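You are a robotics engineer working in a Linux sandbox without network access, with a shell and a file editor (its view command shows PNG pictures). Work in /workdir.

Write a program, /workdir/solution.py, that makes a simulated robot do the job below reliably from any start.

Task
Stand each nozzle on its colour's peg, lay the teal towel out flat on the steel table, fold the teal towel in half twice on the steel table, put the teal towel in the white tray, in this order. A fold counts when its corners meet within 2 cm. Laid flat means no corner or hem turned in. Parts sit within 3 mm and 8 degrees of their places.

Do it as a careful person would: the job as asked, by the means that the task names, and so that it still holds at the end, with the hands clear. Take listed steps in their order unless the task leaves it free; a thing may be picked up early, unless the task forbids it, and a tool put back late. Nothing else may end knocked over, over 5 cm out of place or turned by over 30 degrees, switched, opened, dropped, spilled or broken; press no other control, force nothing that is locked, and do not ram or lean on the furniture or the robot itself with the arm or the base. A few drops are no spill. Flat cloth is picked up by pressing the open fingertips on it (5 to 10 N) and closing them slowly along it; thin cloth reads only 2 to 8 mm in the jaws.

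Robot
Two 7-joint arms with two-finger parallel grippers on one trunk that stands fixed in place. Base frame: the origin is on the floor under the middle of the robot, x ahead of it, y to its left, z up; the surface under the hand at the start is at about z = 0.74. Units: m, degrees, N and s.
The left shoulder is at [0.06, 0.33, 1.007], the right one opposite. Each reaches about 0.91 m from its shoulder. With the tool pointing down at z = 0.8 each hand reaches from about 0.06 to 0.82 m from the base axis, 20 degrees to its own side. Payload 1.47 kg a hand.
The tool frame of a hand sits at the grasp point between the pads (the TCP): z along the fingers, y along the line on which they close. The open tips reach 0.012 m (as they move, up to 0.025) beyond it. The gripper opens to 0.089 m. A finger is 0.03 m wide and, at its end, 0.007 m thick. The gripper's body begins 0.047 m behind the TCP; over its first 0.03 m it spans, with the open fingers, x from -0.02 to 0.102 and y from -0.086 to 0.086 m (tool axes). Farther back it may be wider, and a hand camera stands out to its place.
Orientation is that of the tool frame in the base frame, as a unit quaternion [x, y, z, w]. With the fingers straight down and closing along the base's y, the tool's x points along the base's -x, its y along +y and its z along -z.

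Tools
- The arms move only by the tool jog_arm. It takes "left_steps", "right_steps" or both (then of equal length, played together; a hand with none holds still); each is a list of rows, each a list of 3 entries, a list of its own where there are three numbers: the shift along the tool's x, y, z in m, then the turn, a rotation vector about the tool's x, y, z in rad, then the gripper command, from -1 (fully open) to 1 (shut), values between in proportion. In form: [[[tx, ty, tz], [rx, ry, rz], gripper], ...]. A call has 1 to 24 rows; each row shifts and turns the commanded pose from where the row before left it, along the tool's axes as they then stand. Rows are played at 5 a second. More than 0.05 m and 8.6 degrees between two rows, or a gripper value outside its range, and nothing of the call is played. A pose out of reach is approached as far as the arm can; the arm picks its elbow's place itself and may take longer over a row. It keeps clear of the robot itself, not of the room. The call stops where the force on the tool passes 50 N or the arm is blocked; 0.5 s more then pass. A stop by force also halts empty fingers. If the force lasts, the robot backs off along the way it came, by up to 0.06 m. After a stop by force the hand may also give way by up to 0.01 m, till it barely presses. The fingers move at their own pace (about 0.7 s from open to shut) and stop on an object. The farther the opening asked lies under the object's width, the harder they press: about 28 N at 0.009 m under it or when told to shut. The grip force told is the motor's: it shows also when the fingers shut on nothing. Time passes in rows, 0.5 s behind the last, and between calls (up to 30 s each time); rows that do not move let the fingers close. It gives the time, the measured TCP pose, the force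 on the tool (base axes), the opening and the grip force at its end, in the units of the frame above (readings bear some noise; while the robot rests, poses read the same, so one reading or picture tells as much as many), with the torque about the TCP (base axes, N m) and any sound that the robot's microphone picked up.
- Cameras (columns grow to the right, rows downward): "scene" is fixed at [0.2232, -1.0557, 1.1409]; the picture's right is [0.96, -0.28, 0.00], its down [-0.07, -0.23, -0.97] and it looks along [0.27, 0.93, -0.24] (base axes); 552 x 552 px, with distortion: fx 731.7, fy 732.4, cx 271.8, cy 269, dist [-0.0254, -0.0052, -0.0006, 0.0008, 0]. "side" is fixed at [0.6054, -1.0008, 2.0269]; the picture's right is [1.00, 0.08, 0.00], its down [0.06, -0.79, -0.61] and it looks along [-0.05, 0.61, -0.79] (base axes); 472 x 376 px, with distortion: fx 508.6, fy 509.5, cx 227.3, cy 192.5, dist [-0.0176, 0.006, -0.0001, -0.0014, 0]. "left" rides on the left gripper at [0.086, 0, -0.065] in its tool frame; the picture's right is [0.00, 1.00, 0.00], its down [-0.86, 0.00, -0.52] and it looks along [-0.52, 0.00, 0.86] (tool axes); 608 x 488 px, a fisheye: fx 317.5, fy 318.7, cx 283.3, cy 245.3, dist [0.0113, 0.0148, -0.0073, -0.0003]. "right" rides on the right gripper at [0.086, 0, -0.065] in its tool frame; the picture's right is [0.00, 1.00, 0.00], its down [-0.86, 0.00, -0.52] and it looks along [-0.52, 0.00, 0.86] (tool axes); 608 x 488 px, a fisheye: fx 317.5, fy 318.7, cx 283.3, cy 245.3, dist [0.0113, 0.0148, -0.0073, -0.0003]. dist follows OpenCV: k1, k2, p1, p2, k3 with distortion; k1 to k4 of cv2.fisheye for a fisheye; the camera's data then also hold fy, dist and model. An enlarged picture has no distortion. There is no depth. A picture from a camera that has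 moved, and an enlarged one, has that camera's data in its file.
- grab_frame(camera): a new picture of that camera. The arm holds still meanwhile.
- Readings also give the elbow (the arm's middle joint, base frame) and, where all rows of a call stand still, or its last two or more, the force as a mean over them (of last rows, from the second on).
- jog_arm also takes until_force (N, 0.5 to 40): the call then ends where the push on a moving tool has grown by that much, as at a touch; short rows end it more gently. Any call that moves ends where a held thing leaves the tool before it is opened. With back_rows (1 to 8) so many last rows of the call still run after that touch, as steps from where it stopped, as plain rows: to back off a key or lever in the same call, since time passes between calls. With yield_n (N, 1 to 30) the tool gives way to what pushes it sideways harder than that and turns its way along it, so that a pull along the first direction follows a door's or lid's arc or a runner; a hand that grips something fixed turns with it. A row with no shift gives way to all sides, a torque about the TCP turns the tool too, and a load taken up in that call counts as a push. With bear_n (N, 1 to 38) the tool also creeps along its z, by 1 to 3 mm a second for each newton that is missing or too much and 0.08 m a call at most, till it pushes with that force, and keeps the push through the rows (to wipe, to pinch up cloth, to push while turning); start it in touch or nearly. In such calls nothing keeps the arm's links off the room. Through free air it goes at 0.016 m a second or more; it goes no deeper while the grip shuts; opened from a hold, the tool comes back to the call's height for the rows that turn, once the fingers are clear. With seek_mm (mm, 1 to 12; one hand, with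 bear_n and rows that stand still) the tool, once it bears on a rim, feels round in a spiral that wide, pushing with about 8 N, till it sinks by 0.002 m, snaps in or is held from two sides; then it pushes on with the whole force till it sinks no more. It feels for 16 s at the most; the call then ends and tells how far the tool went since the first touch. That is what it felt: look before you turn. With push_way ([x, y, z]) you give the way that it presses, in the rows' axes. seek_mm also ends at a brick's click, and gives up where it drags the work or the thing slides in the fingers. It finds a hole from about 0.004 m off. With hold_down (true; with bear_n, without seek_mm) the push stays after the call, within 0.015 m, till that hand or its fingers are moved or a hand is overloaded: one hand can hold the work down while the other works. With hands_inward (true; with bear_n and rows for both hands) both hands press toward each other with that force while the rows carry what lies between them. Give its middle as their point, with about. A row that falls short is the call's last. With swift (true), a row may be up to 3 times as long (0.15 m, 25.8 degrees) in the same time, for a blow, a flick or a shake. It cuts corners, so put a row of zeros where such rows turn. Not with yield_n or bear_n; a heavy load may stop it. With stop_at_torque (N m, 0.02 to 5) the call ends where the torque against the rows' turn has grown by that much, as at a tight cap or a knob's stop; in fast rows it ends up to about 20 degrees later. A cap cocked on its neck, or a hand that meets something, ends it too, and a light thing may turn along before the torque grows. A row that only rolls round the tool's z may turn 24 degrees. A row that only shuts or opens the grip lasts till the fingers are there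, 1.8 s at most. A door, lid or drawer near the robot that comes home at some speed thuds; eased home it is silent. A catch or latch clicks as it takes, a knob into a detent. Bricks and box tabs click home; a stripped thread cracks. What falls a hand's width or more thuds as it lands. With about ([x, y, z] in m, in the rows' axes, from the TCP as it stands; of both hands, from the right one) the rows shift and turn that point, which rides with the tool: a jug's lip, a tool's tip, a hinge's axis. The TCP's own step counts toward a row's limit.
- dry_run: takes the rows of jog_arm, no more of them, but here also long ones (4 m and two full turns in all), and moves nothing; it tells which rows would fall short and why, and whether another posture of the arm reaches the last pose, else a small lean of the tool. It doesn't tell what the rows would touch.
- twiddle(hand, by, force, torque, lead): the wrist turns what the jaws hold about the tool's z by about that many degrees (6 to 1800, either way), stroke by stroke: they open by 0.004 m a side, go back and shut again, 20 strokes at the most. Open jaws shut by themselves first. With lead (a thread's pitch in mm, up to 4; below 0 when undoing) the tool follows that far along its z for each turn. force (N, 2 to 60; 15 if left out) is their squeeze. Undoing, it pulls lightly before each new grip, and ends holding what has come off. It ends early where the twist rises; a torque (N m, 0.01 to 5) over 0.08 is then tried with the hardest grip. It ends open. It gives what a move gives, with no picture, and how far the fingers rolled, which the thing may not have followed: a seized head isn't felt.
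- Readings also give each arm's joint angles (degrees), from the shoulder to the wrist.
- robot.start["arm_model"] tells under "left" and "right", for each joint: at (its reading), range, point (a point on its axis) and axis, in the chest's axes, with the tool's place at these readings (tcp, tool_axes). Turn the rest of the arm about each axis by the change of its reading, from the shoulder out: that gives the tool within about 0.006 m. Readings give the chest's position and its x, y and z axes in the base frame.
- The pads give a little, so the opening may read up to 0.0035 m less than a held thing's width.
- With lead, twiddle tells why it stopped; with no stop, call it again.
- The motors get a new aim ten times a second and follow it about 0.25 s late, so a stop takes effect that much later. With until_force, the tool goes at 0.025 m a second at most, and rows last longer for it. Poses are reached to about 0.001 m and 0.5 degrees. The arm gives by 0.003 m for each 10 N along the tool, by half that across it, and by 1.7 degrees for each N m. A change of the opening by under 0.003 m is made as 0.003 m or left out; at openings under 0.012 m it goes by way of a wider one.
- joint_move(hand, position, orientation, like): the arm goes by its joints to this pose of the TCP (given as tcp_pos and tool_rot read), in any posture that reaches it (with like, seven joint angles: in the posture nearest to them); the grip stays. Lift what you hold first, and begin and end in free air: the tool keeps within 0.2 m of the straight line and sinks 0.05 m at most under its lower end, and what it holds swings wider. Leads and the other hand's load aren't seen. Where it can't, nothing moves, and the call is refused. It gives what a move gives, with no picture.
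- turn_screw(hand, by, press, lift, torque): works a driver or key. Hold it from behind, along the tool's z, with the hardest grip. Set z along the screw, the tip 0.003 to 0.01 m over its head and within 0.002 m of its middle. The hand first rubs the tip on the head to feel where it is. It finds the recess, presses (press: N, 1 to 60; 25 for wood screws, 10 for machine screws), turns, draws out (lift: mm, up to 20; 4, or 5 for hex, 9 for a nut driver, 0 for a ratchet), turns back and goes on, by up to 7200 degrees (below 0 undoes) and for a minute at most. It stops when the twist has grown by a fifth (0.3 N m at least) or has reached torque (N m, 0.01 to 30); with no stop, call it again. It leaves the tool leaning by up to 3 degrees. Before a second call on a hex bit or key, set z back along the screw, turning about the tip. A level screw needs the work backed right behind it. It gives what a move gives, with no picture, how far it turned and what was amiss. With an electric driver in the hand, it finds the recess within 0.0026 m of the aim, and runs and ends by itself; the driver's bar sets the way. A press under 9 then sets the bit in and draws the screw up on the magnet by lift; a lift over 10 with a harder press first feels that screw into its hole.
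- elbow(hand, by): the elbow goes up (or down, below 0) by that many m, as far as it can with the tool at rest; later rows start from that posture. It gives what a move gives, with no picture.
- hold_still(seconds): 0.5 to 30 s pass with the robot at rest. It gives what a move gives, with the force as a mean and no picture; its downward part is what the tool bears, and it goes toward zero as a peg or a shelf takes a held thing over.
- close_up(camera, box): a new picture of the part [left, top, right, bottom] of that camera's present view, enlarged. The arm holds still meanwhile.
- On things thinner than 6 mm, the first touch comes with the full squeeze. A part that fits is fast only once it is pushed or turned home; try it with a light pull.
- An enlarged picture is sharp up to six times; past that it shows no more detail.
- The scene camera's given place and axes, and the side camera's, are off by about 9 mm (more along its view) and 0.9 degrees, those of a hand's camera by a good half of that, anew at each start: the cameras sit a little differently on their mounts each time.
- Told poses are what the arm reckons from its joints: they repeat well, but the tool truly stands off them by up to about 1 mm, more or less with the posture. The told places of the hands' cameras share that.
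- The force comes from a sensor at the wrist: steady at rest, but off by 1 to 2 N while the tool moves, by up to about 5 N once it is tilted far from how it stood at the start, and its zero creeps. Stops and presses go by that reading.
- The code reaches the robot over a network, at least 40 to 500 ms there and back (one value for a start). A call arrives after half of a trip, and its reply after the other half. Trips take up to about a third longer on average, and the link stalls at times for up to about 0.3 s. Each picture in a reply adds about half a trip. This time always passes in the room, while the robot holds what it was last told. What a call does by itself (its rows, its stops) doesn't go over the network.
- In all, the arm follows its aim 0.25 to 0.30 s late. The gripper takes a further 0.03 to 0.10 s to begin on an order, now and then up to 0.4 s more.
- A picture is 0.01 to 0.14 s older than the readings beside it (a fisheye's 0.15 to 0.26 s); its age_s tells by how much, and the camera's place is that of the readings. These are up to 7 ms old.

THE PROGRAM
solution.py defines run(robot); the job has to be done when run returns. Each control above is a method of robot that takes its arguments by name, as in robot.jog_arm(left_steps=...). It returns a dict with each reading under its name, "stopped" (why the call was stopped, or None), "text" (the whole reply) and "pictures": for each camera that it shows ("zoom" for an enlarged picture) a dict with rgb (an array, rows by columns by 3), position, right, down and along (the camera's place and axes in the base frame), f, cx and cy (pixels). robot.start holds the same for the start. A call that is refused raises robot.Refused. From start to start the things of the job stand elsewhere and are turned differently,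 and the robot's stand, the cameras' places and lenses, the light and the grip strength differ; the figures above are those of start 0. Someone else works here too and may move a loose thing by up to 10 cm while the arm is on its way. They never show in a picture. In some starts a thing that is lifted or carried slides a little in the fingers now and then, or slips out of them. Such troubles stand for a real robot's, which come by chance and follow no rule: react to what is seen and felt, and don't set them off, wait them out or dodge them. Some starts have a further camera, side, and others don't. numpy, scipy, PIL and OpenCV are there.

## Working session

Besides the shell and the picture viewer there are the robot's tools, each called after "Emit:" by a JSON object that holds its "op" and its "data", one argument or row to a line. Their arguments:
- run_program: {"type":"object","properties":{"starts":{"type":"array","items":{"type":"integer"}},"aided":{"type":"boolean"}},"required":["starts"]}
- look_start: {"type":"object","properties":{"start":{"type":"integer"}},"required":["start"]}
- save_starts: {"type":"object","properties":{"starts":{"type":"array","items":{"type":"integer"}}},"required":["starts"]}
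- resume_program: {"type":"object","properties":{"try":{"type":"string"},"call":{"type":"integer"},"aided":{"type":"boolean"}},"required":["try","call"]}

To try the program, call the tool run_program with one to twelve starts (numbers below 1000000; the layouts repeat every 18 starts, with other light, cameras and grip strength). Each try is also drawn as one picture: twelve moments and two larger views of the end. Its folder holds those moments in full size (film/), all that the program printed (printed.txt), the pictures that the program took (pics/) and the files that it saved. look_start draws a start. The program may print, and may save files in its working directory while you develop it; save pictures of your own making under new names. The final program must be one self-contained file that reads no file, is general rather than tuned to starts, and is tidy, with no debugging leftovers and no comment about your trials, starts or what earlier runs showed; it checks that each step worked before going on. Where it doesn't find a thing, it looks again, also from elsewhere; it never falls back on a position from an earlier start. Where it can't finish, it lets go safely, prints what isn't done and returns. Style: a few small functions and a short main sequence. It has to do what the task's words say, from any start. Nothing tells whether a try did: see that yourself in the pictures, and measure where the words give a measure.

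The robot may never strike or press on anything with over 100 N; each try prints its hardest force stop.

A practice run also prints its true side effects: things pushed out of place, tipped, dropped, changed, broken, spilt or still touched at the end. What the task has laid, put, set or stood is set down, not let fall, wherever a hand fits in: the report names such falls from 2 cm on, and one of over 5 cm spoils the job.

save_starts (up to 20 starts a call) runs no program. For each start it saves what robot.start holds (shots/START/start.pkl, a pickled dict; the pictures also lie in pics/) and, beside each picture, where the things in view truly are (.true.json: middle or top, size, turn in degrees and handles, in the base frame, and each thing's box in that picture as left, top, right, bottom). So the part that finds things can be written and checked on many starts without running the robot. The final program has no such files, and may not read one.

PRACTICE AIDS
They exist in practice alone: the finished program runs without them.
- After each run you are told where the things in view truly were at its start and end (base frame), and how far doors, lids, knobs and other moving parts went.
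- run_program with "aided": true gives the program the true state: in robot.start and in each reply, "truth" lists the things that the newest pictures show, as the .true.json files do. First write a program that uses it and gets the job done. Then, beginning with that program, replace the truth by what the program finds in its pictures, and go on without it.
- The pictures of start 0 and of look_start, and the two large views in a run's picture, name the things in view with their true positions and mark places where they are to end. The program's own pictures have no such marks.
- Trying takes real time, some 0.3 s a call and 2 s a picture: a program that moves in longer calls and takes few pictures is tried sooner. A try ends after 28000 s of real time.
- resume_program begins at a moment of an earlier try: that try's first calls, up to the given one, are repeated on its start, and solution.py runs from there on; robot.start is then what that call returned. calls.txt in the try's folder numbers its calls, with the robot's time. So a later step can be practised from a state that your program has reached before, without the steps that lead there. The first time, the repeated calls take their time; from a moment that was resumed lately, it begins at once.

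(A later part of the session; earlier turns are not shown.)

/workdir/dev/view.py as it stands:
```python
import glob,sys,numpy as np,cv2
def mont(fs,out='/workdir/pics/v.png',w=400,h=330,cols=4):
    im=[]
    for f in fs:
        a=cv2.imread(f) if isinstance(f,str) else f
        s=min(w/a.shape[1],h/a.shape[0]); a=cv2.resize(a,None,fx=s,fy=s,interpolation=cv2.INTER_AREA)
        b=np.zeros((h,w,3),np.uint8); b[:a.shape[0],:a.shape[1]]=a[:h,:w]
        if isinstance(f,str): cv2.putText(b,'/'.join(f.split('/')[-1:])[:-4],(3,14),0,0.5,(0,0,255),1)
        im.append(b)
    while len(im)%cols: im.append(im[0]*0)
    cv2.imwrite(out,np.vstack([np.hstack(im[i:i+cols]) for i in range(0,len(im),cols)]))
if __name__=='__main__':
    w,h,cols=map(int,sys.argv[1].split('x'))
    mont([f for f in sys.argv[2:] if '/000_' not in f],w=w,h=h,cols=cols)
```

```bash
cd /workdir/dev; cat f3.py; cat x5.py; python f3.py 39 40 | cut -c1-220
```

```text
import sys,re,glob,numpy as np
a,b=int(sys.argv[1]),int(sys.argv[-1])
for d in sorted(glob.glob('/workdir/runs/*')):
    if not a<=int(d.split('/')[-1][:3])<=b: continue
    L=open(d+'/log.txt').read().replace(', ',',').split('\n'); print(d.split('/')[-1],L[0].split('JOB')[-1].split('VARIANT')[-1]); last=''
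    for i,l in enumerate(L):
        if 'lifted' in l: last=re.sub(r'.*?\] +','',l,count=1)
        if re.search(r'\] +(hang|laid|outside|MISS)',l): print('     ',re.sub(r'.*?\] +','',l,count=1))
        m=re.match(r'\[(\d+) \d+s\] (FOLD1|FOLD2|END)',l)
        if m and i+1<len(L) and 'corners' in L[i+1]:
            c=np.array(eval(L[i+1].split('corners')[1]))*1000
            sz=re.search(r'size (\S+ fill \S+)',l).group(1); f=lambda a:str(np.round(a).astype(int).tolist()).replace(' ','')
            if m.group(2)=='FOLD1':
                c=c[np.argsort(c[:,1])]; p=[q[np.argsort(q[:,2])] for q in (c[:2],c[2:])]
                print('  ',m.group(1),'F1 top-bottom',f(p[0][1]-p[0][0]),f(p[1][1]-p[1][0]),sz,last)
            else:
                c=c[np.argsort(c[:,2],kind='stable')]; D=np.linalg.norm(c[:,None]-c[None],axis=-1)
                print('  ',m.group(1),m.group(2),f'max {D.max():.0f}',f(c-[*np.median(c[:,:2],0),740]),sz,last)

def corners(tag, rig, look=True):
    if look: peek("scene")
    if tt():
        c = np.array(tt()[0]); D = np.linalg.norm(c[:, None] - c[None], axis=-1)
        note("X", tag, f"max {D.max()*1000:.0f}", str(((c - rig.place("right")) * 1000).round().astype(int).tolist()).replace(" ", ""), "w", rig.width("right"))

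def draw(rig, bench, end, yaw, log=False, floor=0.0):
    h = LENGTH / 2 + 0.03
    go = lambda sts, step: rig.move({"right": [rig.reaching("right", (x, end[1], TOUCH_Z + z), yaw=-yaw) for x, z in sts]}, step=step)
    if log:
        rig.go("right", z=TOUCH_Z + h, step=0.03); corners("up", rig)
    else:
        go([(bench.front + 0.13, 0.13)], 0.03)
    go([(bench.front + 0.06, h)], 0.035)
    if log: corners("turned", rig)
    go([(bench.front - 0.035, h), (bench.front - 0.035, 0.06)], 0.04)
    if log: corners("low", rig)
    go([(bench.front + 0.03, 0.04)], 0.04)
    go([(end[0] - 0.03, 0.03), (end[0], 0.014)], 0.02)
    corners(f"laid{yaw}", rig)

def release(rig):
    rig.go("right", gap=0.017)
    at = rig.aim["right"][:2] + [0.022, 0]
    rig.move({"right": [rig.pose("right", at, TOUCH_Z + h) for h in (0.04, 0.09)]}, step=0.025)

def scoop(rig, packet, d, gap, tilt):
    inward = -packet.along * np.sign(packet.along[0])
    fold = packet.edge(packet.centre - inward * packet.size[0] / 2, inward)
    grip = Grip(fold + (d - gap / 2) * inward, bearing(inward), 90, gap, gap / 2 * inward, tilt)
    note("X scoop", d, gap, tilt)
    return pinch(rig, packet, {"right": grip}, 9, TWO_LAYERS)

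def run(robot):
    choose_variant(robot); t = VARIANT["seed"]; VARIANT["limit"] = 330
    rig = Rig(robot); bench = survey(rig)
    try:
        make_room(rig, bench)
        towel = spread(rig, bench); tray = Tray(towel.views[1])
    except Unfinished: return
    fold_lengthwise(rig, bench, tray, towel, 0)
    towel, tray = find_towel(rig, bench); report("fold1", towel, bench)
    off, yaw = (-0.012, 0, 0.012, 0.028)[t % 4], (90, 270)[t // 4 % 2]
    note("X off", off, yaw)
    middle = np.mean([towel.edge(towel.boxed(side, 0), -side * towel.along) for side in (1, -1)], 0)
    park(rig, bench, "left")
    if not pinch(rig, towel, {"right": Grip(middle - off * towel.across, bearing(towel.along), gap=0.055)}, 8.5, TWO_LAYERS): return
    end = np.array([bench.front + 0.205, bench.middle - 0.11])
    draw(rig, bench, end, yaw, True)
    draw(rig, bench, end, yaw)
    draw(rig, bench, end, 360 - yaw)
    release(rig)
    scoops = [(0.02, 0.03, 0), (0.028, 0.04, 4), (0.02, 0.035, 5)]
    for k in range(3):
        packet, tray = find_towel(rig, bench); report("fold2", packet, bench); corners("free", rig, False)
        park(rig, bench, "left")
        if scoop(rig, packet, *scoops[(t + k) % 3]):
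            draw(rig, bench, end, 90); release(rig)
    packet, tray = find_towel(rig, bench); report("fold2", packet, bench); corners("free", rig, False)
039_start72  {tuck:0 inset:0.032 limit:700 seed:10}
      MISS left [0.7105,-0.0154,0.852,270.0,0.0,0.0,0.046] [0.709,0.0207,0.8486]
      MISS left [0.4991,0.2799,0.826,270.0,-0.0,0.0,0.012] [0.7116,0.0666,0.8254]
      MISS left [0.5291,0.2539,0.98,180.0,12.0,0.0,0.089] [0.7094,0.0687,0.8551]
      MISS left [0.7042,0.0785,0.842,180.0,-0.0,0.0,0.046] [0.709,0.0727,0.8492]
      MISS left [0.7055,-0.0067,0.852,270.0,0.0,0.0,0.046] [0.7058,0.0148,0.8521]
   242 F1 top-bottom [0,0,2] [-1,-4,4] [0.396,0.142] fill 0.943 lifted [0.0024,0.0024]
   258 FOLD2 max 21 [[0,12,1],[18,3,1],[-2,-4,2],[0,-3,6]] [0.202,0.14] fill 0.95 lifted [0.0036]
   275 END max 20 [[0,5,5],[17,-3,5],[-2,1,7],[0,-1,10]] [0.204,0.142] fill 0.976 lifted [0.0041]
039_start73  {tuck:0 inset:0.032 limit:700 seed:6}
039_start74  {tuck:0 inset:0.032 limit:700 seed:4}
   187 F1 top-bottom [0,1,2] [-4,-2,3] [0.396,0.141] fill 0.962 lifted [0.0024,0.0024]
   204 FOLD2 max 22 [[8,8,1],[-4,-8,1],[3,8,2],[-3,-11,3]] [0.201,0.154] fill 0.929 lifted [0.0041]
   221 END max 12 [[3,4,5],[0,3,6],[-2,-3,9],[0,-6,11]] [0.204,0.148] fill 0.973 lifted [0.0065]
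039_start75  {tuck:0.008 inset:0.032 limit:700 seed:7}
   222 F1 top-bottom [-1,2,3] [-4,-2,1] [0.396,0.14] fill 0.966 lifted [0.0024,0.0027]
   238 FOLD2 max 12 [[8,-2,1],[0,2,2],[-2,2,4],[0,-2,6]] [0.201,0.137] fill 0.964 lifted [0.0041]
   255 END max 7 [[1,2,5],[-1,0,7],[-2,0,8],[2,-4,9]] [0.204,0.142] fill 0.979 lifted [0.0061]
039_start76  {tuck:0.008 inset:0.032 limit:700 seed:3}
   185 F1 top-bottom [-2,0,2] [-5,-3,1] [0.396,0.139] fill 0.971 lifted [0.0024,0.0029]
   201 FOLD2 max 39 [[11,19,1],[-2,-14,1],[2,14,2],[-2,-18,2]] [0.2,0.144] fill 0.911 lifted [0.0056]
   218 END max 23 [[8,12,5],[0,-6,5],[0,6,6],[0,-10,7]] [0.203,0.142] fill 0.965 lifted [0.0045]
039_start77  {tuck:0.008 inset:0.032 limit:700 seed:9}
   204 F1 top-bottom [-2,1,1] [-3,-2,1] [0.392,0.138] fill 0.977 lifted [0.0025,0.0025]
   220 FOLD2 max 11 [[8,2,1],[0,6,2],[0,-2,3],[0,-4,5]] [0.2,0.142] fill 0.949 lifted [0.0059]
   237 END max 11 [[6,1,5],[0,1,6],[-2,-1,8],[0,-7,9]] [0.207,0.148] fill 0.946 lifted [0.0068]
039_start78  {tuck:0.008 inset:0.032 limit:700 seed:11}
   271 F1 top-bottom [1,-5,1] [-7,-8,2] [0.398,0.139] fill 0.964 lifted [0.0024,0.0024]
   287 FOLD2 max 11 [[6,-7,2],[-1,2,2],[-1,0,3],[1,0,8]] [0.2,0.138] fill 0.969 lifted [0.004]
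   304 END max 19 [[0,-2,6],[10,-10,7],[-3,2,7],[0,6,12]] [0.205,0.146] fill 0.956 lifted [0.004]
039_start79  {tuck:0 inset:0.032 limit:700 seed:8}
   239 F1 top-bottom [-5,-2,3] [8,3,0] [0.398,0.139] fill 0.967 lifted [0.0024,0.0024]
   255 FOLD2 max 84 [[16,-20,1],[-29,10,1],[-8,60,4],[8,-10,5]] [0.224,0.136] fill 0.909 lifted [0.0064]
039_start80  {tuck:0.008 inset:0.032 limit:700 seed:1}
039_start81  {tuck:0 inset:0.032 limit:700 seed:2}
   188 F1 top-bottom [-1,-2,2] [-5,-4,2] [0.396,0.144] fill 0.941 lifted [0.0024,0.0024]
   204 FOLD2 max 29 [[1,-2,1],[-1,2,2],[12,-20,3],[-6,2,3]] [0.204,0.152] fill 0.927 lifted [0.0035]
   217 END max 28 [[2,-1,1],[-2,1,2],[12,-20,3],[-6,2,3]] [0.203,0.152] fill 0.937 lifted [0.0035]
   234 END max 29 [[1,-2,1],[-1,2,2],[12,-20,3],[-6,2,3]] [0.205,0.152] fill 0.931 lifted [0.]
   251 END max 28 [[2,-1,1],[-2,1,2],[12,-20,3],[-6,2,3]] [0.204,0.154] fill 0.924 lifted [0.0013]
   267 END max 33 [[1,-1,1],[-1,1,2],[-6,3,2],[18,-19,5]] [0.204,0.152] fill 0.911 lifted [0.0013]
   284 END max 37 [[2,-1,1],[-2,1,2],[-8,7,2],[24,-12,5]] [0.209,0.151] fill 0.899 lifted [0.0019]
039_start82  {tuck:0.008 inset:0.032 limit:700 seed:5}
   188 F1 top-bottom [-1,-1,2] [-4,-2,1] [0.397,0.143] fill 0.941 lifted [0.0024,0.0024]
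   204 FOLD2 max 20 [[4,10,1],[2,6,2],[-2,-6,2],[-2,-10,3]] [0.199,0.153] fill 0.935 lifted [0.0046]
   221 END max 10 [[2,4,5],[0,2,7],[-2,-2,9],[0,-4,10]] [0.205,0.147] fill 0.972 lifted [0.0063]
039_start89  {tuck:0 inset:0.032 limit:700 seed:0}
040_start100  {tuck:0 inset:0.032 limit:700 seed:8}
040_start101  {tuck:0 inset:0.032 limit:700 seed:4}
   168 F1 top-bottom [1,0,2] [-9,-4,1] [0.394,0.14] fill 0.97 lifted [0.0025,0.0025]
040_start102  {tuck:0.008 inset:0.032 limit:700 seed:9}
   113 F1 top-bottom [-4,12,2] [23,14,0] [0.406,0.147] fill 0.913 lifted [0.002,0.0024]
   146 FOLD2 max 168 [[-32,-56,-20],[-34,-54,-16],[52,88,1],[32,54,1]] [0.268,0.16] fill 0.666 lifted [0.0121]
   158 FOLD2 max 166 [[-34,-55,-20],[-36,-53,-16],[52,85,1],[34,53,1]] [0.271,0.159] fill 0.663 lifted [0.0121]
   170 FOLD2 max 158 [[-24,-54,-43],[-34,-50,-37],[44,82,1],[24,50,1]] [0.247,0.161] fill 0.676 lifted [0.0121]
   182 FOLD2 max 160 [[-24,-54,-45],[-29,-50,-41],[46,82,1],[24,50,1]] [0.243,0.159] fill 0.675 lifted [0.0121]
040_start103  {tuck:0 inset:0.032 limit:700 seed:6}
   122 F1 top-bottom [-4,-3,1] [-5,-5,1] [0.392,0.14] fill 0.973 lifted [0.0024,0.0024]
040_start105  {tuck:0 inset:0.032 limit:700 seed:10}
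   133 F1 top-bottom [-12,1,0] [-4,1,2] [0.398,0.138] fill 0.952 lifted [0.0024,0.0024]
   166 FOLD2 max 19 [[10,12,1],[0,0,2],[0,-4,4],[-4,0,6]] [0.2,0.144] fill 0.94 lifted [0.004]
   184 FOLD2 max 14 [[3,8,1],[0,2,2],[0,-5,4],[-4,-2,6]] [0.198,0.144] fill 0.962 lifted [0.006]
   202 FOLD2 max 16 [[5,9,1],[0,3,2],[0,-3,4],[-5,-3,6]] [0.198,0.144] fill 0.968 lifted [0.0044]
   220 FOLD2 max 14 [[3,8,1],[1,3,2],[-1,-4,4],[-4,-3,6]] [0.2,0.146] fill 0.95 lifted [0.006]
040_start106  {tuck:0 inset:0.032 limit:700 seed:2}
040_start90  {tuck:0.008 inset:0.032 limit:700 seed:5}
      MISS left [0.6974,0.1257,0.773,252.5939,0.0,-0.0,0.0] [0.7039,0.1234,0.8005]
      MISS left [0.7039,0.1234,0.855,252.4338,1.9823,-0.9619,0.035] [0.6987,0.1263,0.8283]
040_start92  {tuck:0.008 inset:0.032 limit:700 seed:3}
      MISS right [0.6442,-0.1983,0.773,-280.0,0.0,0.0,0.0] [0.6439,-0.1969,0.7881]
      MISS right [0.6439,-0.1969,0.855,-280.3889,0.2642,-0.6751,0.035] [0.6416,-0.2001,0.8398]
040_start93  {tuck:0.008 inset:0.032 limit:700 seed:7}
040_start94  {tuck:0.008 inset:0.032 limit:700 seed:11}
   196 F1 top-bottom [-2,-2,2] [0,-1,1] [0.397,0.139] fill 0.963 lifted [0.003,0.0022]
   229 FOLD2 max 24 [[2,-9,1],[10,14,2],[-4,-3,3],[-2,3,4]] [0.204,0.15] fill 0.917 lifted [0.0067]
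   247 FOLD2 max 6 [[2,-2,1],[-4,-2,3],[0,3,3],[0,2,4]] [0.2,0.138] fill 0.98 lifted [0.0048]
   265 FOLD2 max 7 [[1,-4,1],[0,2,2],[-4,-2,3],[0,2,4]] [0.202,0.138] fill 0.975 lifted [0.0059]
   283 FOLD2 max 43 [[20,32,1],[-1,-6,3],[1,2,4],[-1,-2,5]] [0.202,0.162] fill 0.884 lifted [0.0044]
040_start95  {tuck:0 inset:0.032 limit:700 seed:0}
040_start99  {tuck:0.008 inset:0.032 limit:700 seed:1}
   125 F1 top-bottom [-1,-1,2] [-3,-2,3] [0.394,0.141] fill 0.966 lifted [0.0024,0.0024]
   158 FOLD2 max 18 [[9,13,1],[-2,1,2],[0,-2,4],[0,-1,5]] [0.202,0.146] fill 0.953 lifted [0.006]
   176 FOLD2 max 16 [[2,10,1],[0,6,3],[0,-6,4],[-2,-6,6]] [0.2,0.149] fill 0.935 lifted [0.0048]
   194 FOLD2 max 12 [[5,7,1],[0,2,2],[0,-2,4],[-1,-2,5]] [0.2,0.145] fill 0.958 lifted [0.0052]
   212 FOLD2 max 10 [[5,5,1],[0,2,2],[0,-2,4],[-1,-2,6]] [0.2,0.142] fill 0.972 lifted [0.0044]
```

```bash
cd /workdir/runs; for d in 039_* 040_*; do echo "== $d"; awk '/FOLD1/{f=1} /SPREAD/{f=0} f' $d/log.txt | grep -E "closed|lifted|thin|drawn|FOLD|END" | sed -e 's/sides.*| size/size/' | cut -c1-110; done
```

```text
== 039_start72
[242 435s] FOLD1 size [0.396,0.142] fill 0.943 blunt  flaws [6,8,6,6]
[248 457s]   closed [[0.0065,[0.2,0.1,6.4]]]
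[249 459s]   lifted [0.0036]
[253 470s]   drawn [0.0036]
[258 476s] FOLD2 size [0.202,0.14] fill 0.95 blunt  flaws [26,9,8,22]
[266 492s]   closed [[0.0041,[1.4,-1.3,7.0]]]
[267 494s]   lifted [0.0041]
[271 506s]   drawn [0.0041]
[275 511s] END size [0.204,0.142] fill 0.976 blunt  flaws [6,10,7,3]
== 039_start73
== 039_start74
[187 336s] FOLD1 size [0.396,0.141] fill 0.962 blunt  flaws [8,9,7,11]
[194 358s]   closed [[0.0076,[0.3,-1.1,7.6]]]
[195 360s]   lifted [0.0041]
[199 371s]   drawn [0.0035]
[204 376s] FOLD2 size [0.201,0.154] fill 0.929 blunt  flaws [5,9,21,29,35]
[212 393s]   closed [[0.0067,[2.5,-0.6,7.8]]]
[213 395s]   lifted [0.0065]
[217 405s]   drawn [0.0065]
[221 410s] END size [0.204,0.148] fill 0.973 blunt  flaws [6,12,17,26]
== 039_start75
[222 382s] FOLD1 size [0.396,0.14] fill 0.966 blunt  flaws [11,24,5,14]
[228 394s]   closed [[0.0075,[1.1,-0.4,9.7]]]
[229 396s]   lifted [0.0041]
[233 406s]   drawn [0.0041]
[238 411s] FOLD2 size [0.201,0.137] fill 0.964 blunt  flaws [5,7,21,13]
[246 426s]   closed [[0.0065,[2.1,-0.4,6.2]]]
[247 428s]   lifted [0.0061]
[251 438s]   drawn [0.0061]
[255 442s] END size [0.204,0.142] fill 0.979 blunt  flaws [20,10,5,6]
== 039_start76
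[185 285s] FOLD1 size [0.396,0.139] fill 0.971 blunt  flaws [8,23,6,18]
[191 298s]   closed [[0.0088,[0.2,0.0,10.0]]]
[192 299s]   lifted [0.0056]
[196 310s]   drawn [0.0048]
[201 314s] FOLD2 size [0.2,0.144] fill 0.911 blunt  flaws [7,11,10,14]
[209 328s]   closed [[0.0064,[1.9,0.0,7.8]]]
[210 329s]   lifted [0.0045]
[214 339s]   drawn [0.0048]
[218 344s] END size [0.203,0.142] fill 0.965 blunt  flaws [7,7,9,4]
== 039_start77
[204 315s] FOLD1 size [0.392,0.138] fill 0.977 blunt  flaws [5,6,6,5]
[210 332s]   closed [[0.0068,[0.1,-0.6,8.3]]]
[211 333s]   lifted [0.0059]
[215 344s]   drawn [0.0043]
[220 348s] FOLD2 size [0.2,0.142] fill 0.949 blunt  flaws [9,6,22,23]
[228 362s]   closed [[0.0081,[1.7,-0.2,8.7]]]
[229 363s]   lifted [0.0068]
[233 374s]   drawn [0.0068]
[237 378s] END size [0.207,0.148] fill 0.946 blunt  flaws [19,11,9,21]
== 039_start78
[271 490s] FOLD1 size [0.398,0.139] fill 0.964 blunt  flaws [7,39,6,30]
[277 506s]   closed [[0.0079,[0.2,0.9,9.8]]]
[278 507s]   lifted [0.004]
[282 518s]   drawn [0.004]
[287 523s] FOLD2 size [0.2,0.138] fill 0.969 blunt  flaws [26,5,9,6]
[295 539s]   closed [[0.0103,[1.8,-0.3,9.2]]]
[296 540s]   lifted [0.004]
[300 552s]   drawn [0.004]
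[304 557s] END size [0.205,0.146] fill 0.956 blunt  flaws [25,14,7,6]
== 039_start79
[239 416s] FOLD1 size [0.398,0.139] fill 0.967 blunt  flaws [7,9,14,13]
[245 434s]   closed [[0.0064,[-1.5,-1.9,10.8]]]
[246 435s]   lifted [0.0064]
[250 445s]   drawn [0.0048]
[255 450s] FOLD2 size [0.224,0.136] fill 0.909 blunt  flaws [6,37,8,39,45,34]
== 039_start80
== 039_start81
[188 348s] FOLD1 size [0.396,0.144] fill 0.941 blunt  flaws [6,10,12,8]
[194 369s]   closed [[0.0083,[0.2,-0.4,8.2]]]
[195 372s]   lifted [0.0035]
[199 384s]   drawn [0.0035]
[204 389s] FOLD2 size [0.204,0.152] fill 0.927 blunt  flaws [35,31,11,15,11]
[212 405s]   closed [[0.0013,[1.6,0.0,7.9]]]
[212 405s]   thin [0.0013]
[217 412s] END size [0.203,0.152] fill 0.937 blunt  flaws [37,26,4,11,21]
[228 433s]   closed [[0.0077,[1.7,0.1,7.8]]]
[229 435s]   lifted [0.]
[229 435s]   thin [0.]
[234 443s] END size [0.205,0.152] fill 0.931 blunt  flaws [37,30,5,11,26]
[245 465s]   closed [[0.0077,[1.7,-0.3,9.2]]]
[246 467s]   lifted [0.0013]
[246 467s]   thin [0.0013]
[251 476s] END size [0.204,0.154] fill 0.924 blunt  flaws [25,21,6,5]
[262 498s]   closed [[0.0024,[1.6,0.1,7.1]]]
[262 498s]   thin [0.0024]
[267 506s] END size [0.204,0.152] fill 0.911 blunt  flaws [32,35,8,21,9]
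[278 527s]   closed [[0.0064,[1.9,0.2,8.1]]]
[279 529s]   lifted [0.0019]
[279 529s]   thin [0.0019]
[284 537s] END size [0.209,0.151] fill 0.899 blunt  flaws [38,4,20,9]
== 039_start82
[188 317s] FOLD1 size [0.397,0.143] fill 0.941 blunt  flaws [5,8,8,7]
[194 335s]   closed [[0.0066,[-0.6,-0.9,6.5]]]
[195 337s]   lifted [0.0046]
[199 347s]   drawn [0.0038]
[204 352s] FOLD2 size [0.199,0.153] fill 0.935 blunt  flaws [6,4,35,30,29]
[212 367s]   closed [[0.0066,[1.6,-0.3,7.5]]]
[213 368s]   lifted [0.0063]
[217 380s]   drawn [0.0063]
[221 385s] END size [0.205,0.147] fill 0.972 blunt  flaws [6,4,6,23]
== 039_start89
== 040_start100
== 040_start101
[168 347s] FOLD1 size [0.394,0.14] fill 0.97 blunt  flaws [11,6,5,17]
[174 363s]   closed [[0.0022,[-0.4,0.1,7.2]]]
[174 363s]   thin [0.0022]
== 040_start102
[113 194s] FOLD1 size [0.406,0.147] fill 0.913 blunt  flaws [21,5,17,49,24]
[119 206s]   closed [[0.0121,[0.5,1.1,7.9]]]
[120 207s]   lifted [0.0121]
[146 249s] FOLD2 size [0.268,0.16] fill 0.666 blunt  flaws [34,20,14]
[152 261s]   closed [[0.,[1.1,1.1,6.6]]]
[152 261s]   thin [0.]
[158 268s] FOLD2 size [0.271,0.159] fill 0.663 blunt  flaws [37,12,19]
[164 281s]   closed [[0.,[1.1,1.2,6.3]]]
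[164 281s]   thin [0.]
[170 287s] FOLD2 size [0.247,0.161] fill 0.676 blunt  flaws [21,10,20,44]
[176 298s]   closed [[0.002,[0.3,1.2,8.0]]]
[176 298s]   thin [0.002]
[182 305s] FOLD2 size [0.243,0.159] fill 0.675 blunt  flaws [27,13,16,40]
== 040_start103
[122 225s] FOLD1 size [0.392,0.14] fill 0.973 blunt  flaws [5,6,9,22]
[128 244s]   closed [[0.0068,[-0.1,0.1,7.6]]]
[129 247s]   lifted [0.0033]
[129 247s]   thin [0.0033]
== 040_start105
[133 249s] FOLD1 size [0.398,0.138] fill 0.952 blunt  flaws [9,14,9,19]
[139 263s]   closed [[0.0044,[0.4,0.4,7.1]]]
[140 265s]   lifted [0.004]
[166 304s] FOLD2 size [0.2,0.144] fill 0.94 blunt  flaws [13,8,26,23]
[172 316s]   closed [[0.0076,[1.8,0.4,7.9]]]
[173 318s]   lifted [0.006]
[184 333s] FOLD2 size [0.198,0.144] fill 0.962 blunt  flaws [9,5,21,35]
[190 345s]   closed [[0.008,[1.7,-0.5,7.0]]]
[191 346s]   lifted [0.0044]
[202 361s] FOLD2 size [0.198,0.144] fill 0.968 blunt  flaws [10,7,26,36]
[208 373s]   closed [[0.0064,[1.4,0.3,6.2]]]
[209 375s]   lifted [0.006]
[220 390s] FOLD2 size [0.2,0.146] fill 0.95 blunt  flaws [4,8,26,32]
== 040_start106
== 040_start90
== 040_start92
== 040_start93
== 040_start94
[196 371s] FOLD1 size [0.397,0.139] fill 0.963 blunt  flaws [5,9,26,15]
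[202 390s]   closed [[0.0067,[0.3,0.2,7.2]]]
[203 391s]   lifted [0.0067]
[229 432s] FOLD2 size [0.204,0.15] fill 0.917 blunt  flaws [33,8,18,19]
[235 444s]   closed [[0.0081,[2.3,-0.5,9.3]]]
[236 446s]   lifted [0.0048]
[247 461s] FOLD2 size [0.2,0.138] fill 0.98 blunt  flaws [13,6,22,15]
[253 473s]   closed [[0.0067,[2.1,-0.4,7.1]]]
[254 474s]   lifted [0.0059]
[265 490s] FOLD2 size [0.202,0.138] fill 0.975 blunt  flaws [12,5,22,19]
[271 502s]   closed [[0.0107,[2.3,-0.1,8.7]]]
[272 504s]   lifted [0.0044]
[283 520s] FOLD2 size [0.202,0.162] fill 0.884 blunt  flaws [28,4,26,13,36]
== 040_start95
== 040_start99
[125 237s] FOLD1 size [0.394,0.141] fill 0.966 blunt  flaws [11,8,8,6]
[131 257s]   closed [[0.006,[0.8,0.7,5.8]]]
[132 258s]   lifted [0.006]
[158 300s] FOLD2 size [0.202,0.146] fill 0.953 blunt  flaws [9,8,13,25]
[164 313s]   closed [[0.008,[2.6,0.4,12.4]]]
[165 314s]   lifted [0.0048]
[176 330s] FOLD2 size [0.2,0.149] fill 0.935 blunt  flaws [7,5,25,19]
[182 343s]   closed [[0.0072,[1.9,0.1,7.9]]]
[183 344s]   lifted [0.0052]
[194 360s] FOLD2 size [0.2,0.145] fill 0.958 blunt  flaws [9,7,15,27]
[200 372s]   closed [[0.0044,[1.5,0.3,7.0]]]
[201 373s]   lifted [0.0044]
[212 388s] FOLD2 size [0.2,0.142] fill 0.972 blunt  flaws [5,7,26,15]
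```

```bash
cd /workdir/runs; for d in 040_start105 040_start94 040_start99; do echo "== $d"; grep -E "\] X " $d/log.txt | cut -c1-140; done; tail -1 039_start75/truths.txt | cut -c1-2500
```

```text
== 040_start105
[133 249s] X off 0.012 90
[142 267s] X up max 35 [[-35,1,-207],[-36,-8,-192],[-63,12,-201],[-46,8,-210]] w 0.004
[144 270s] X turned max 27 [[7,-46,-206],[16,-55,-205],[-5,-70,-200],[0,-52,-208]] w 0.004
[146 273s] X low max 28 [[5,-46,-206],[16,-56,-206],[-5,-71,-200],[-2,-53,-209]] w 0.004
[149 277s] X laid90 max 19 [[-166,-52,-37],[-167,-60,-39],[-173,-69,-34],[-171,-61,-36]] w 0.004
[155 286s] X laid90 max 18 [[-167,-55,-37],[-167,-61,-39],[-174,-71,-33],[-172,-61,-35]] w 0.004
[161 299s] X laid270 max 19 [[-169,61,-36],[-174,65,-34],[-160,77,-39],[-170,65,-38]] w 0.004
[166 304s] X free max 19 [[-64,100,-307],[-70,104,-305],[-55,116,-310],[-66,104,-309]] w 0.0884
[167 308s] X scoop 0.028 0.04 4
[179 328s] X laid90 max 14 [[-174,59,-36],[-178,62,-34],[-170,72,-39],[-174,66,-38]] w 0.006
[184 333s] X free max 14 [[-71,98,-307],[-75,101,-305],[-68,111,-310],[-71,105,-309]] w 0.0888
[185 337s] X scoop 0.02 0.035 5
[197 356s] X laid90 max 16 [[-171,67,-38],[-176,67,-36],[-166,79,-41],[-171,73,-40]] w 0.0044
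[202 361s] X free max 16 [[-68,106,-308],[-72,106,-306],[-62,118,-311],[-68,112,-310]] w 0.0888
[203 365s] X scoop 0.02 0.03 0
[215 386s] X laid90 max 14 [[-176,63,-38],[-179,64,-36],[-172,75,-41],[-174,70,-40]] w 0.006
[220 390s] X free max 14 [[-72,102,-310],[-75,104,-308],[-68,114,-313],[-70,109,-312]] w 0.0888
== 040_start94
[196 371s] X off 0.028 90
[205 393s] X up max 51 [[-81,14,-185],[-57,-6,-207],[-46,-2,-209],[-35,5,-205]] w 0.0067
[207 397s] X turned max 44 [[-12,-80,-187],[7,-60,-207],[1,-52,-209],[-6,-40,-205]] w 0.0059
[209 399s] X low max 44 [[-16,-78,-186],[5,-59,-208],[-2,-53,-209],[-9,-39,-205]] w 0.0059
[212 404s] X laid90 max 33 [[-155,-76,-34],[-175,-58,-38],[-177,-54,-37],[-176,-51,-35]] w 0.0059
[218 414s] X laid90 max 29 [[-154,-74,-35],[-173,-60,-38],[-175,-56,-37],[-174,-53,-35]] w 0.0059
[224 427s] X laid270 max 24 [[-157,84,-37],[-170,73,-35],[-171,66,-36],[-165,61,-38]] w 0.0056
[229 432s] X free max 24 [[-52,123,-308],[-65,112,-306],[-66,106,-307],[-60,100,-309]] w 0.0888
[230 436s] X scoop 0.02 0.035 5
[242 456s] X laid90 max 7 [[-179,70,-36],[-181,65,-37],[-177,71,-37],[-175,66,-39]] w 0.0052
[247 461s] X free max 6 [[-73,109,-308],[-76,105,-309],[-72,110,-309],[-70,105,-311]] w 0.0888
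[248 465s] X scoop 0.02 0.03 0
[260 484s] X laid90 max 7 [[-181,69,-36],[-185,64,-37],[-181,69,-38],[-180,63,-39]] w 0.0059
[265 490s] X free max 7 [[-76,109,-308],[-80,104,-309],[-76,109,-310],[-75,103,-311]] w 0.0888
[266 495s] X scoop 0.028 0.04 4
[278 514s] X laid90 max 43 [[-150,92,-40],[-170,58,-36],[-168,63,-37],[-170,54,-38]] w 0.0048
[283 520s] X free max 43 [[-45,132,-311],[-66,98,-307],[-64,103,-308],[-66,94,-309]] w 0.0884
== 040_start99
[125 237s] X off 0 90
[134 260s] X up max 29 [[-49,-8,-214],[-52,-12,-210],[-74,4,-205],[-57,0,-216]] w 0.006
[136 264s] X turned max 36 [[10,-46,-215],[9,-49,-210],[-10,-74,-205],[-1,-55,-216]] w 0.0056
[138 267s] X low max 36 [[-4,-46,-215],[-2,-49,-210],[-24,-74,-204],[-12,-55,-216]] w 0.0056
[141 271s] X laid90 max 18 [[-180,-52,-37],[-176,-55,-39],[-182,-69,-33],[-180,-63,-37]] w 0.0056
[147 281s] X laid90 max 15 [[-177,-54,-37],[-175,-55,-39],[-181,-67,-33],[-180,-62,-37]] w 0.0056
[153 295s] X laid270 max 18 [[-181,55,-36],[-181,56,-35],[-172,70,-39],[-183,58,-38]] w 0.0056
[158 300s] X free max 18 [[-75,95,-307],[-75,96,-306],[-66,110,-310],[-77,98,-309]] w 0.0888
[159 304s] X scoop 0.028 0.04 4
[171 324s] X laid90 max 16 [[-173,53,-37],[-175,53,-35],[-171,68,-40],[-172,64,-38]] w 0.0048
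[176 330s] X free max 16 [[-67,93,-307],[-68,93,-305],[-65,108,-310],[-66,104,-308]] w 0.0888
[177 335s] X scoop 0.02 0.035 5
[189 354s] X laid90 max 12 [[-182,59,-37],[-183,59,-36],[-177,68,-40],[-182,63,-39]] w 0.0056
[194 360s] X free max 12 [[-77,98,-308],[-78,98,-307],[-72,107,-311],[-77,102,-310]] w 0.0888
[195 364s] X scoop 0.02 0.03 0
[207 383s] X laid90 max 10 [[-179,60,-37],[-180,60,-35],[-174,67,-40],[-179,64,-39]] w 0.004
[212 388s] X free max 10 [[-73,99,-309],[-74,99,-307],[-68,106,-312],[-73,103,-311]] w 0.0888
(257, [{'name': 'red flow nozzle', 'centre': [0.539, 0.336, 0.772], 'size': [0.028, 0.028, 0.044], 'yaw': -29.0, 'tilt': 0, 'foot_top_z': [0.75, 0.794]}, {'name': 'yellow flow nozzle', 'centre': [0.539, 0.282, 0.772], 'size': [0.028, 0.028, 0.044], 'yaw': -17.0, 'tilt': 0, 'foot_top_z': [0.75, 0.794]}, {'name': 'green flow nozzle', 'centre': [0.539, 0.229, 0.772], 'size': [0.028, 0.028, 0.044], 'yaw': 177.0, 'tilt': 0, 'foot_top_z': [0.75, 0.794]}, {'name': 'blue flow nozzle', 'centre': [0.54, 0.174, 0.772], 'size': [0.028, 0.028, 0.044], 'yaw': 171.0, 'tilt': 0, 'foot_top_z': [0.75, 0.794]}, {'name': 'teal towel', 'centre': [0.558, -0.437, 0.748], 'corners': [[0.659, -0.501, 0.754], [0.657, -0.366, 0.758], [0.467, -0.371, 0.779], [0.464, -0.503, 0.749]], 'top_z': 0.779, 'own_corners': [[0.461, -0.499, 0.747], [0.463, -0.497, 0.745], [0.464, -0.503, 0.749], [0.46, -0.499, 0.748]], 'lies_open': 0.27}, {'name': 'steel table', 'top': [0.685, -0.05, 0.74], 'size': [1.044, 0.574], 'yaw': -90.0}, {'name': 'white tray', 'top': [0.564, -0.436, 0.744], 'size': [0.232, 0.262], 'yaw': -91.0}, {'name': 'bench multimeter range knob', 'centre': [0.579, -0.638, 0.949], 'handles': [[0.579, -0.639, 0.949]], 'moves': 'turns', 'axis': [0.0, -1.0, 0.0], 'pivot': [0.579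, -0.649, 0.949], 'now': 0.0, 'shut_open': [0.0, 180.0]}, {'name': 'white tray', 'centre': [0.564, -0.436, 0.752], 'size': [0.24, 0.27, 0.024], 'yaw': -91.0, 'tilt': 0, 'foot_top_z': [0.74, 0.764]}, {'name': 'cordless soldering iron', 'centre': [0.352, -0.68, 0.909], 'size': [0.185, 0.021, 0.018], 'yaw': -6.0, 'tilt': 0, 'foot_top_z': [0.9, 0.918]}, {'name': 'reel of solder', 'centre': [0.36, -0.75, 0.911], 'size': [0.048, 0.048, 0.022], 'yaw': -90.0, 'tilt': 0, 'foot_top_z': [0.9, 0.922]}])
```

```bash
cd /workdir/runs; ls 040_start105 040_start105/pics | head -150 | tr '\n' ' '; cat ../dev/sh3.py
```

```text
040_start105: calls.txt d030_spread.png d046_next.png d063_spread.png d082_spread.png d090_spread.png d098_spread.png d117_spread.png d133_fold1.png d166_fold2.png d184_fold2.png d202_fold2.png d220_fold2.png film film.png log.txt pics printed.txt solution.py trace.txt truths.txt  040_start105/pics: 000_left.json 000_left.png 000_right.json 000_right.png 000_scene.json 000_scene.png 000_side.json 000_side.png 006_left.json 006_left.png 010_left.json 010_left.png 012_left.json 012_left.png 014_right.json 014_right.png 017_right.json 017_right.png 021_right.json 021_right.png 033_right.json 033_right.png 036_left.json 036_left.png 037_right.json 037_right.png 041_right.json 041_right.png 051_scene.json 051_scene.png 053_scene.json 053_scene.png 057_left.json 057_left.png 059_left.json 059_left.png 078_left.json 078_left.png 079_right.json 079_right.png 081_left.json 081_left.png 082_right.json 082_right.png 101_left.json 101_left.png 102_right.json 102_right.png 111_left.json 111_left.png 112_right.json 112_right.png 120_left.json 120_left.png 121_right.json 121_right.png 124_left.json 124_left.png 125_right.json 125_right.png 142_left.json 142_left.png 143_right.json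 143_right.png 146_left.json 146_left.png 147_right.json 147_right.png 161_left.json 161_left.png 162_right.json 162_right.png 165_right.json 165_right.png 172_scene.json 172_scene.png 174_scene.json 174_scene.png 176_scene.json 176_scene.png 179_scene.json 179_scene.png 185_scene.json 185_scene.png 191_scene.json 191_scene.png 195_left.json 195_left.png 196_right.json 196_right.png 199_right.json 199_right.png 210_scene.json 210_scene.png 214_left.json 214_left.png 215_right.json 215_right.png 218_right.json 218_right.png 229_scene.json 229_scene.png 233_left.json 233_left.png 234_right.json 234_right.png 237_right.json 237_right.png 248_scene.json 248_scene.png 252_left.json 252_left.png 253_right.json 253_right.png import sys,glob,cv2,os
from view import mont
ims=[]
pat=sys.argv[2]
for r in sys.argv[3:]:
    r,*rng=r.split(':')
    for d in sorted(glob.glob(f'/workdir/runs/{r}')):
      for f in sorted(glob.glob(f'{d}/d*{pat}*.png')):
        n=int(os.path.basename(f)[1:].split('_')[0])
        if rng and not int(rng[0])<=n<=int(rng[1]): continue
        im=cv2.imread(f); cv2.putText(im,d.split('start')[-1]+' '+os.path.basename(f)[1:-4],(3,20),0,0.8,(0,0,220),2); ims.append(im)
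w=int(sys.argv[1])
mont(ims,w=w,h=int(w*0.78),cols=1600//w)
```

```bash
cd /workdir/dev; python - <<'E'
import cv2,numpy as np
d='/workdir/runs/040_start99/pics/'
import glob
fs=sorted(glob.glob(d+'*_scene.png')); print(fs)
ims=[cv2.imread(f) for f in fs[-10:-4]]
ims=[cv2.resize(i[100:500,76:476],(530,530)) for i in ims]
cv2.imwrite('/workdir/pics/v.png',np.vstack([np.hstack(ims[:3]),np.hstack(ims[3:6])]))
E
```

```text
['/workdir/runs/040_start99/pics/000_scene.png', '/workdir/runs/040_start99/pics/050_scene.png', '/workdir/runs/040_start99/pics/053_scene.png', '/workdir/runs/040_start99/pics/166_scene.png', '/workdir/runs/040_start99/pics/168_scene.png', '/workdir/runs/040_start99/pics/170_scene.png', '/workdir/runs/040_start99/pics/173_scene.png', '/workdir/runs/040_start99/pics/179_scene.png', '/workdir/runs/040_start99/pics/185_scene.png', '/workdir/runs/040_start99/pics/204_scene.png', '/workdir/runs/040_start99/pics/223_scene.png', '/workdir/runs/040_start99/pics/242_scene.png']
```

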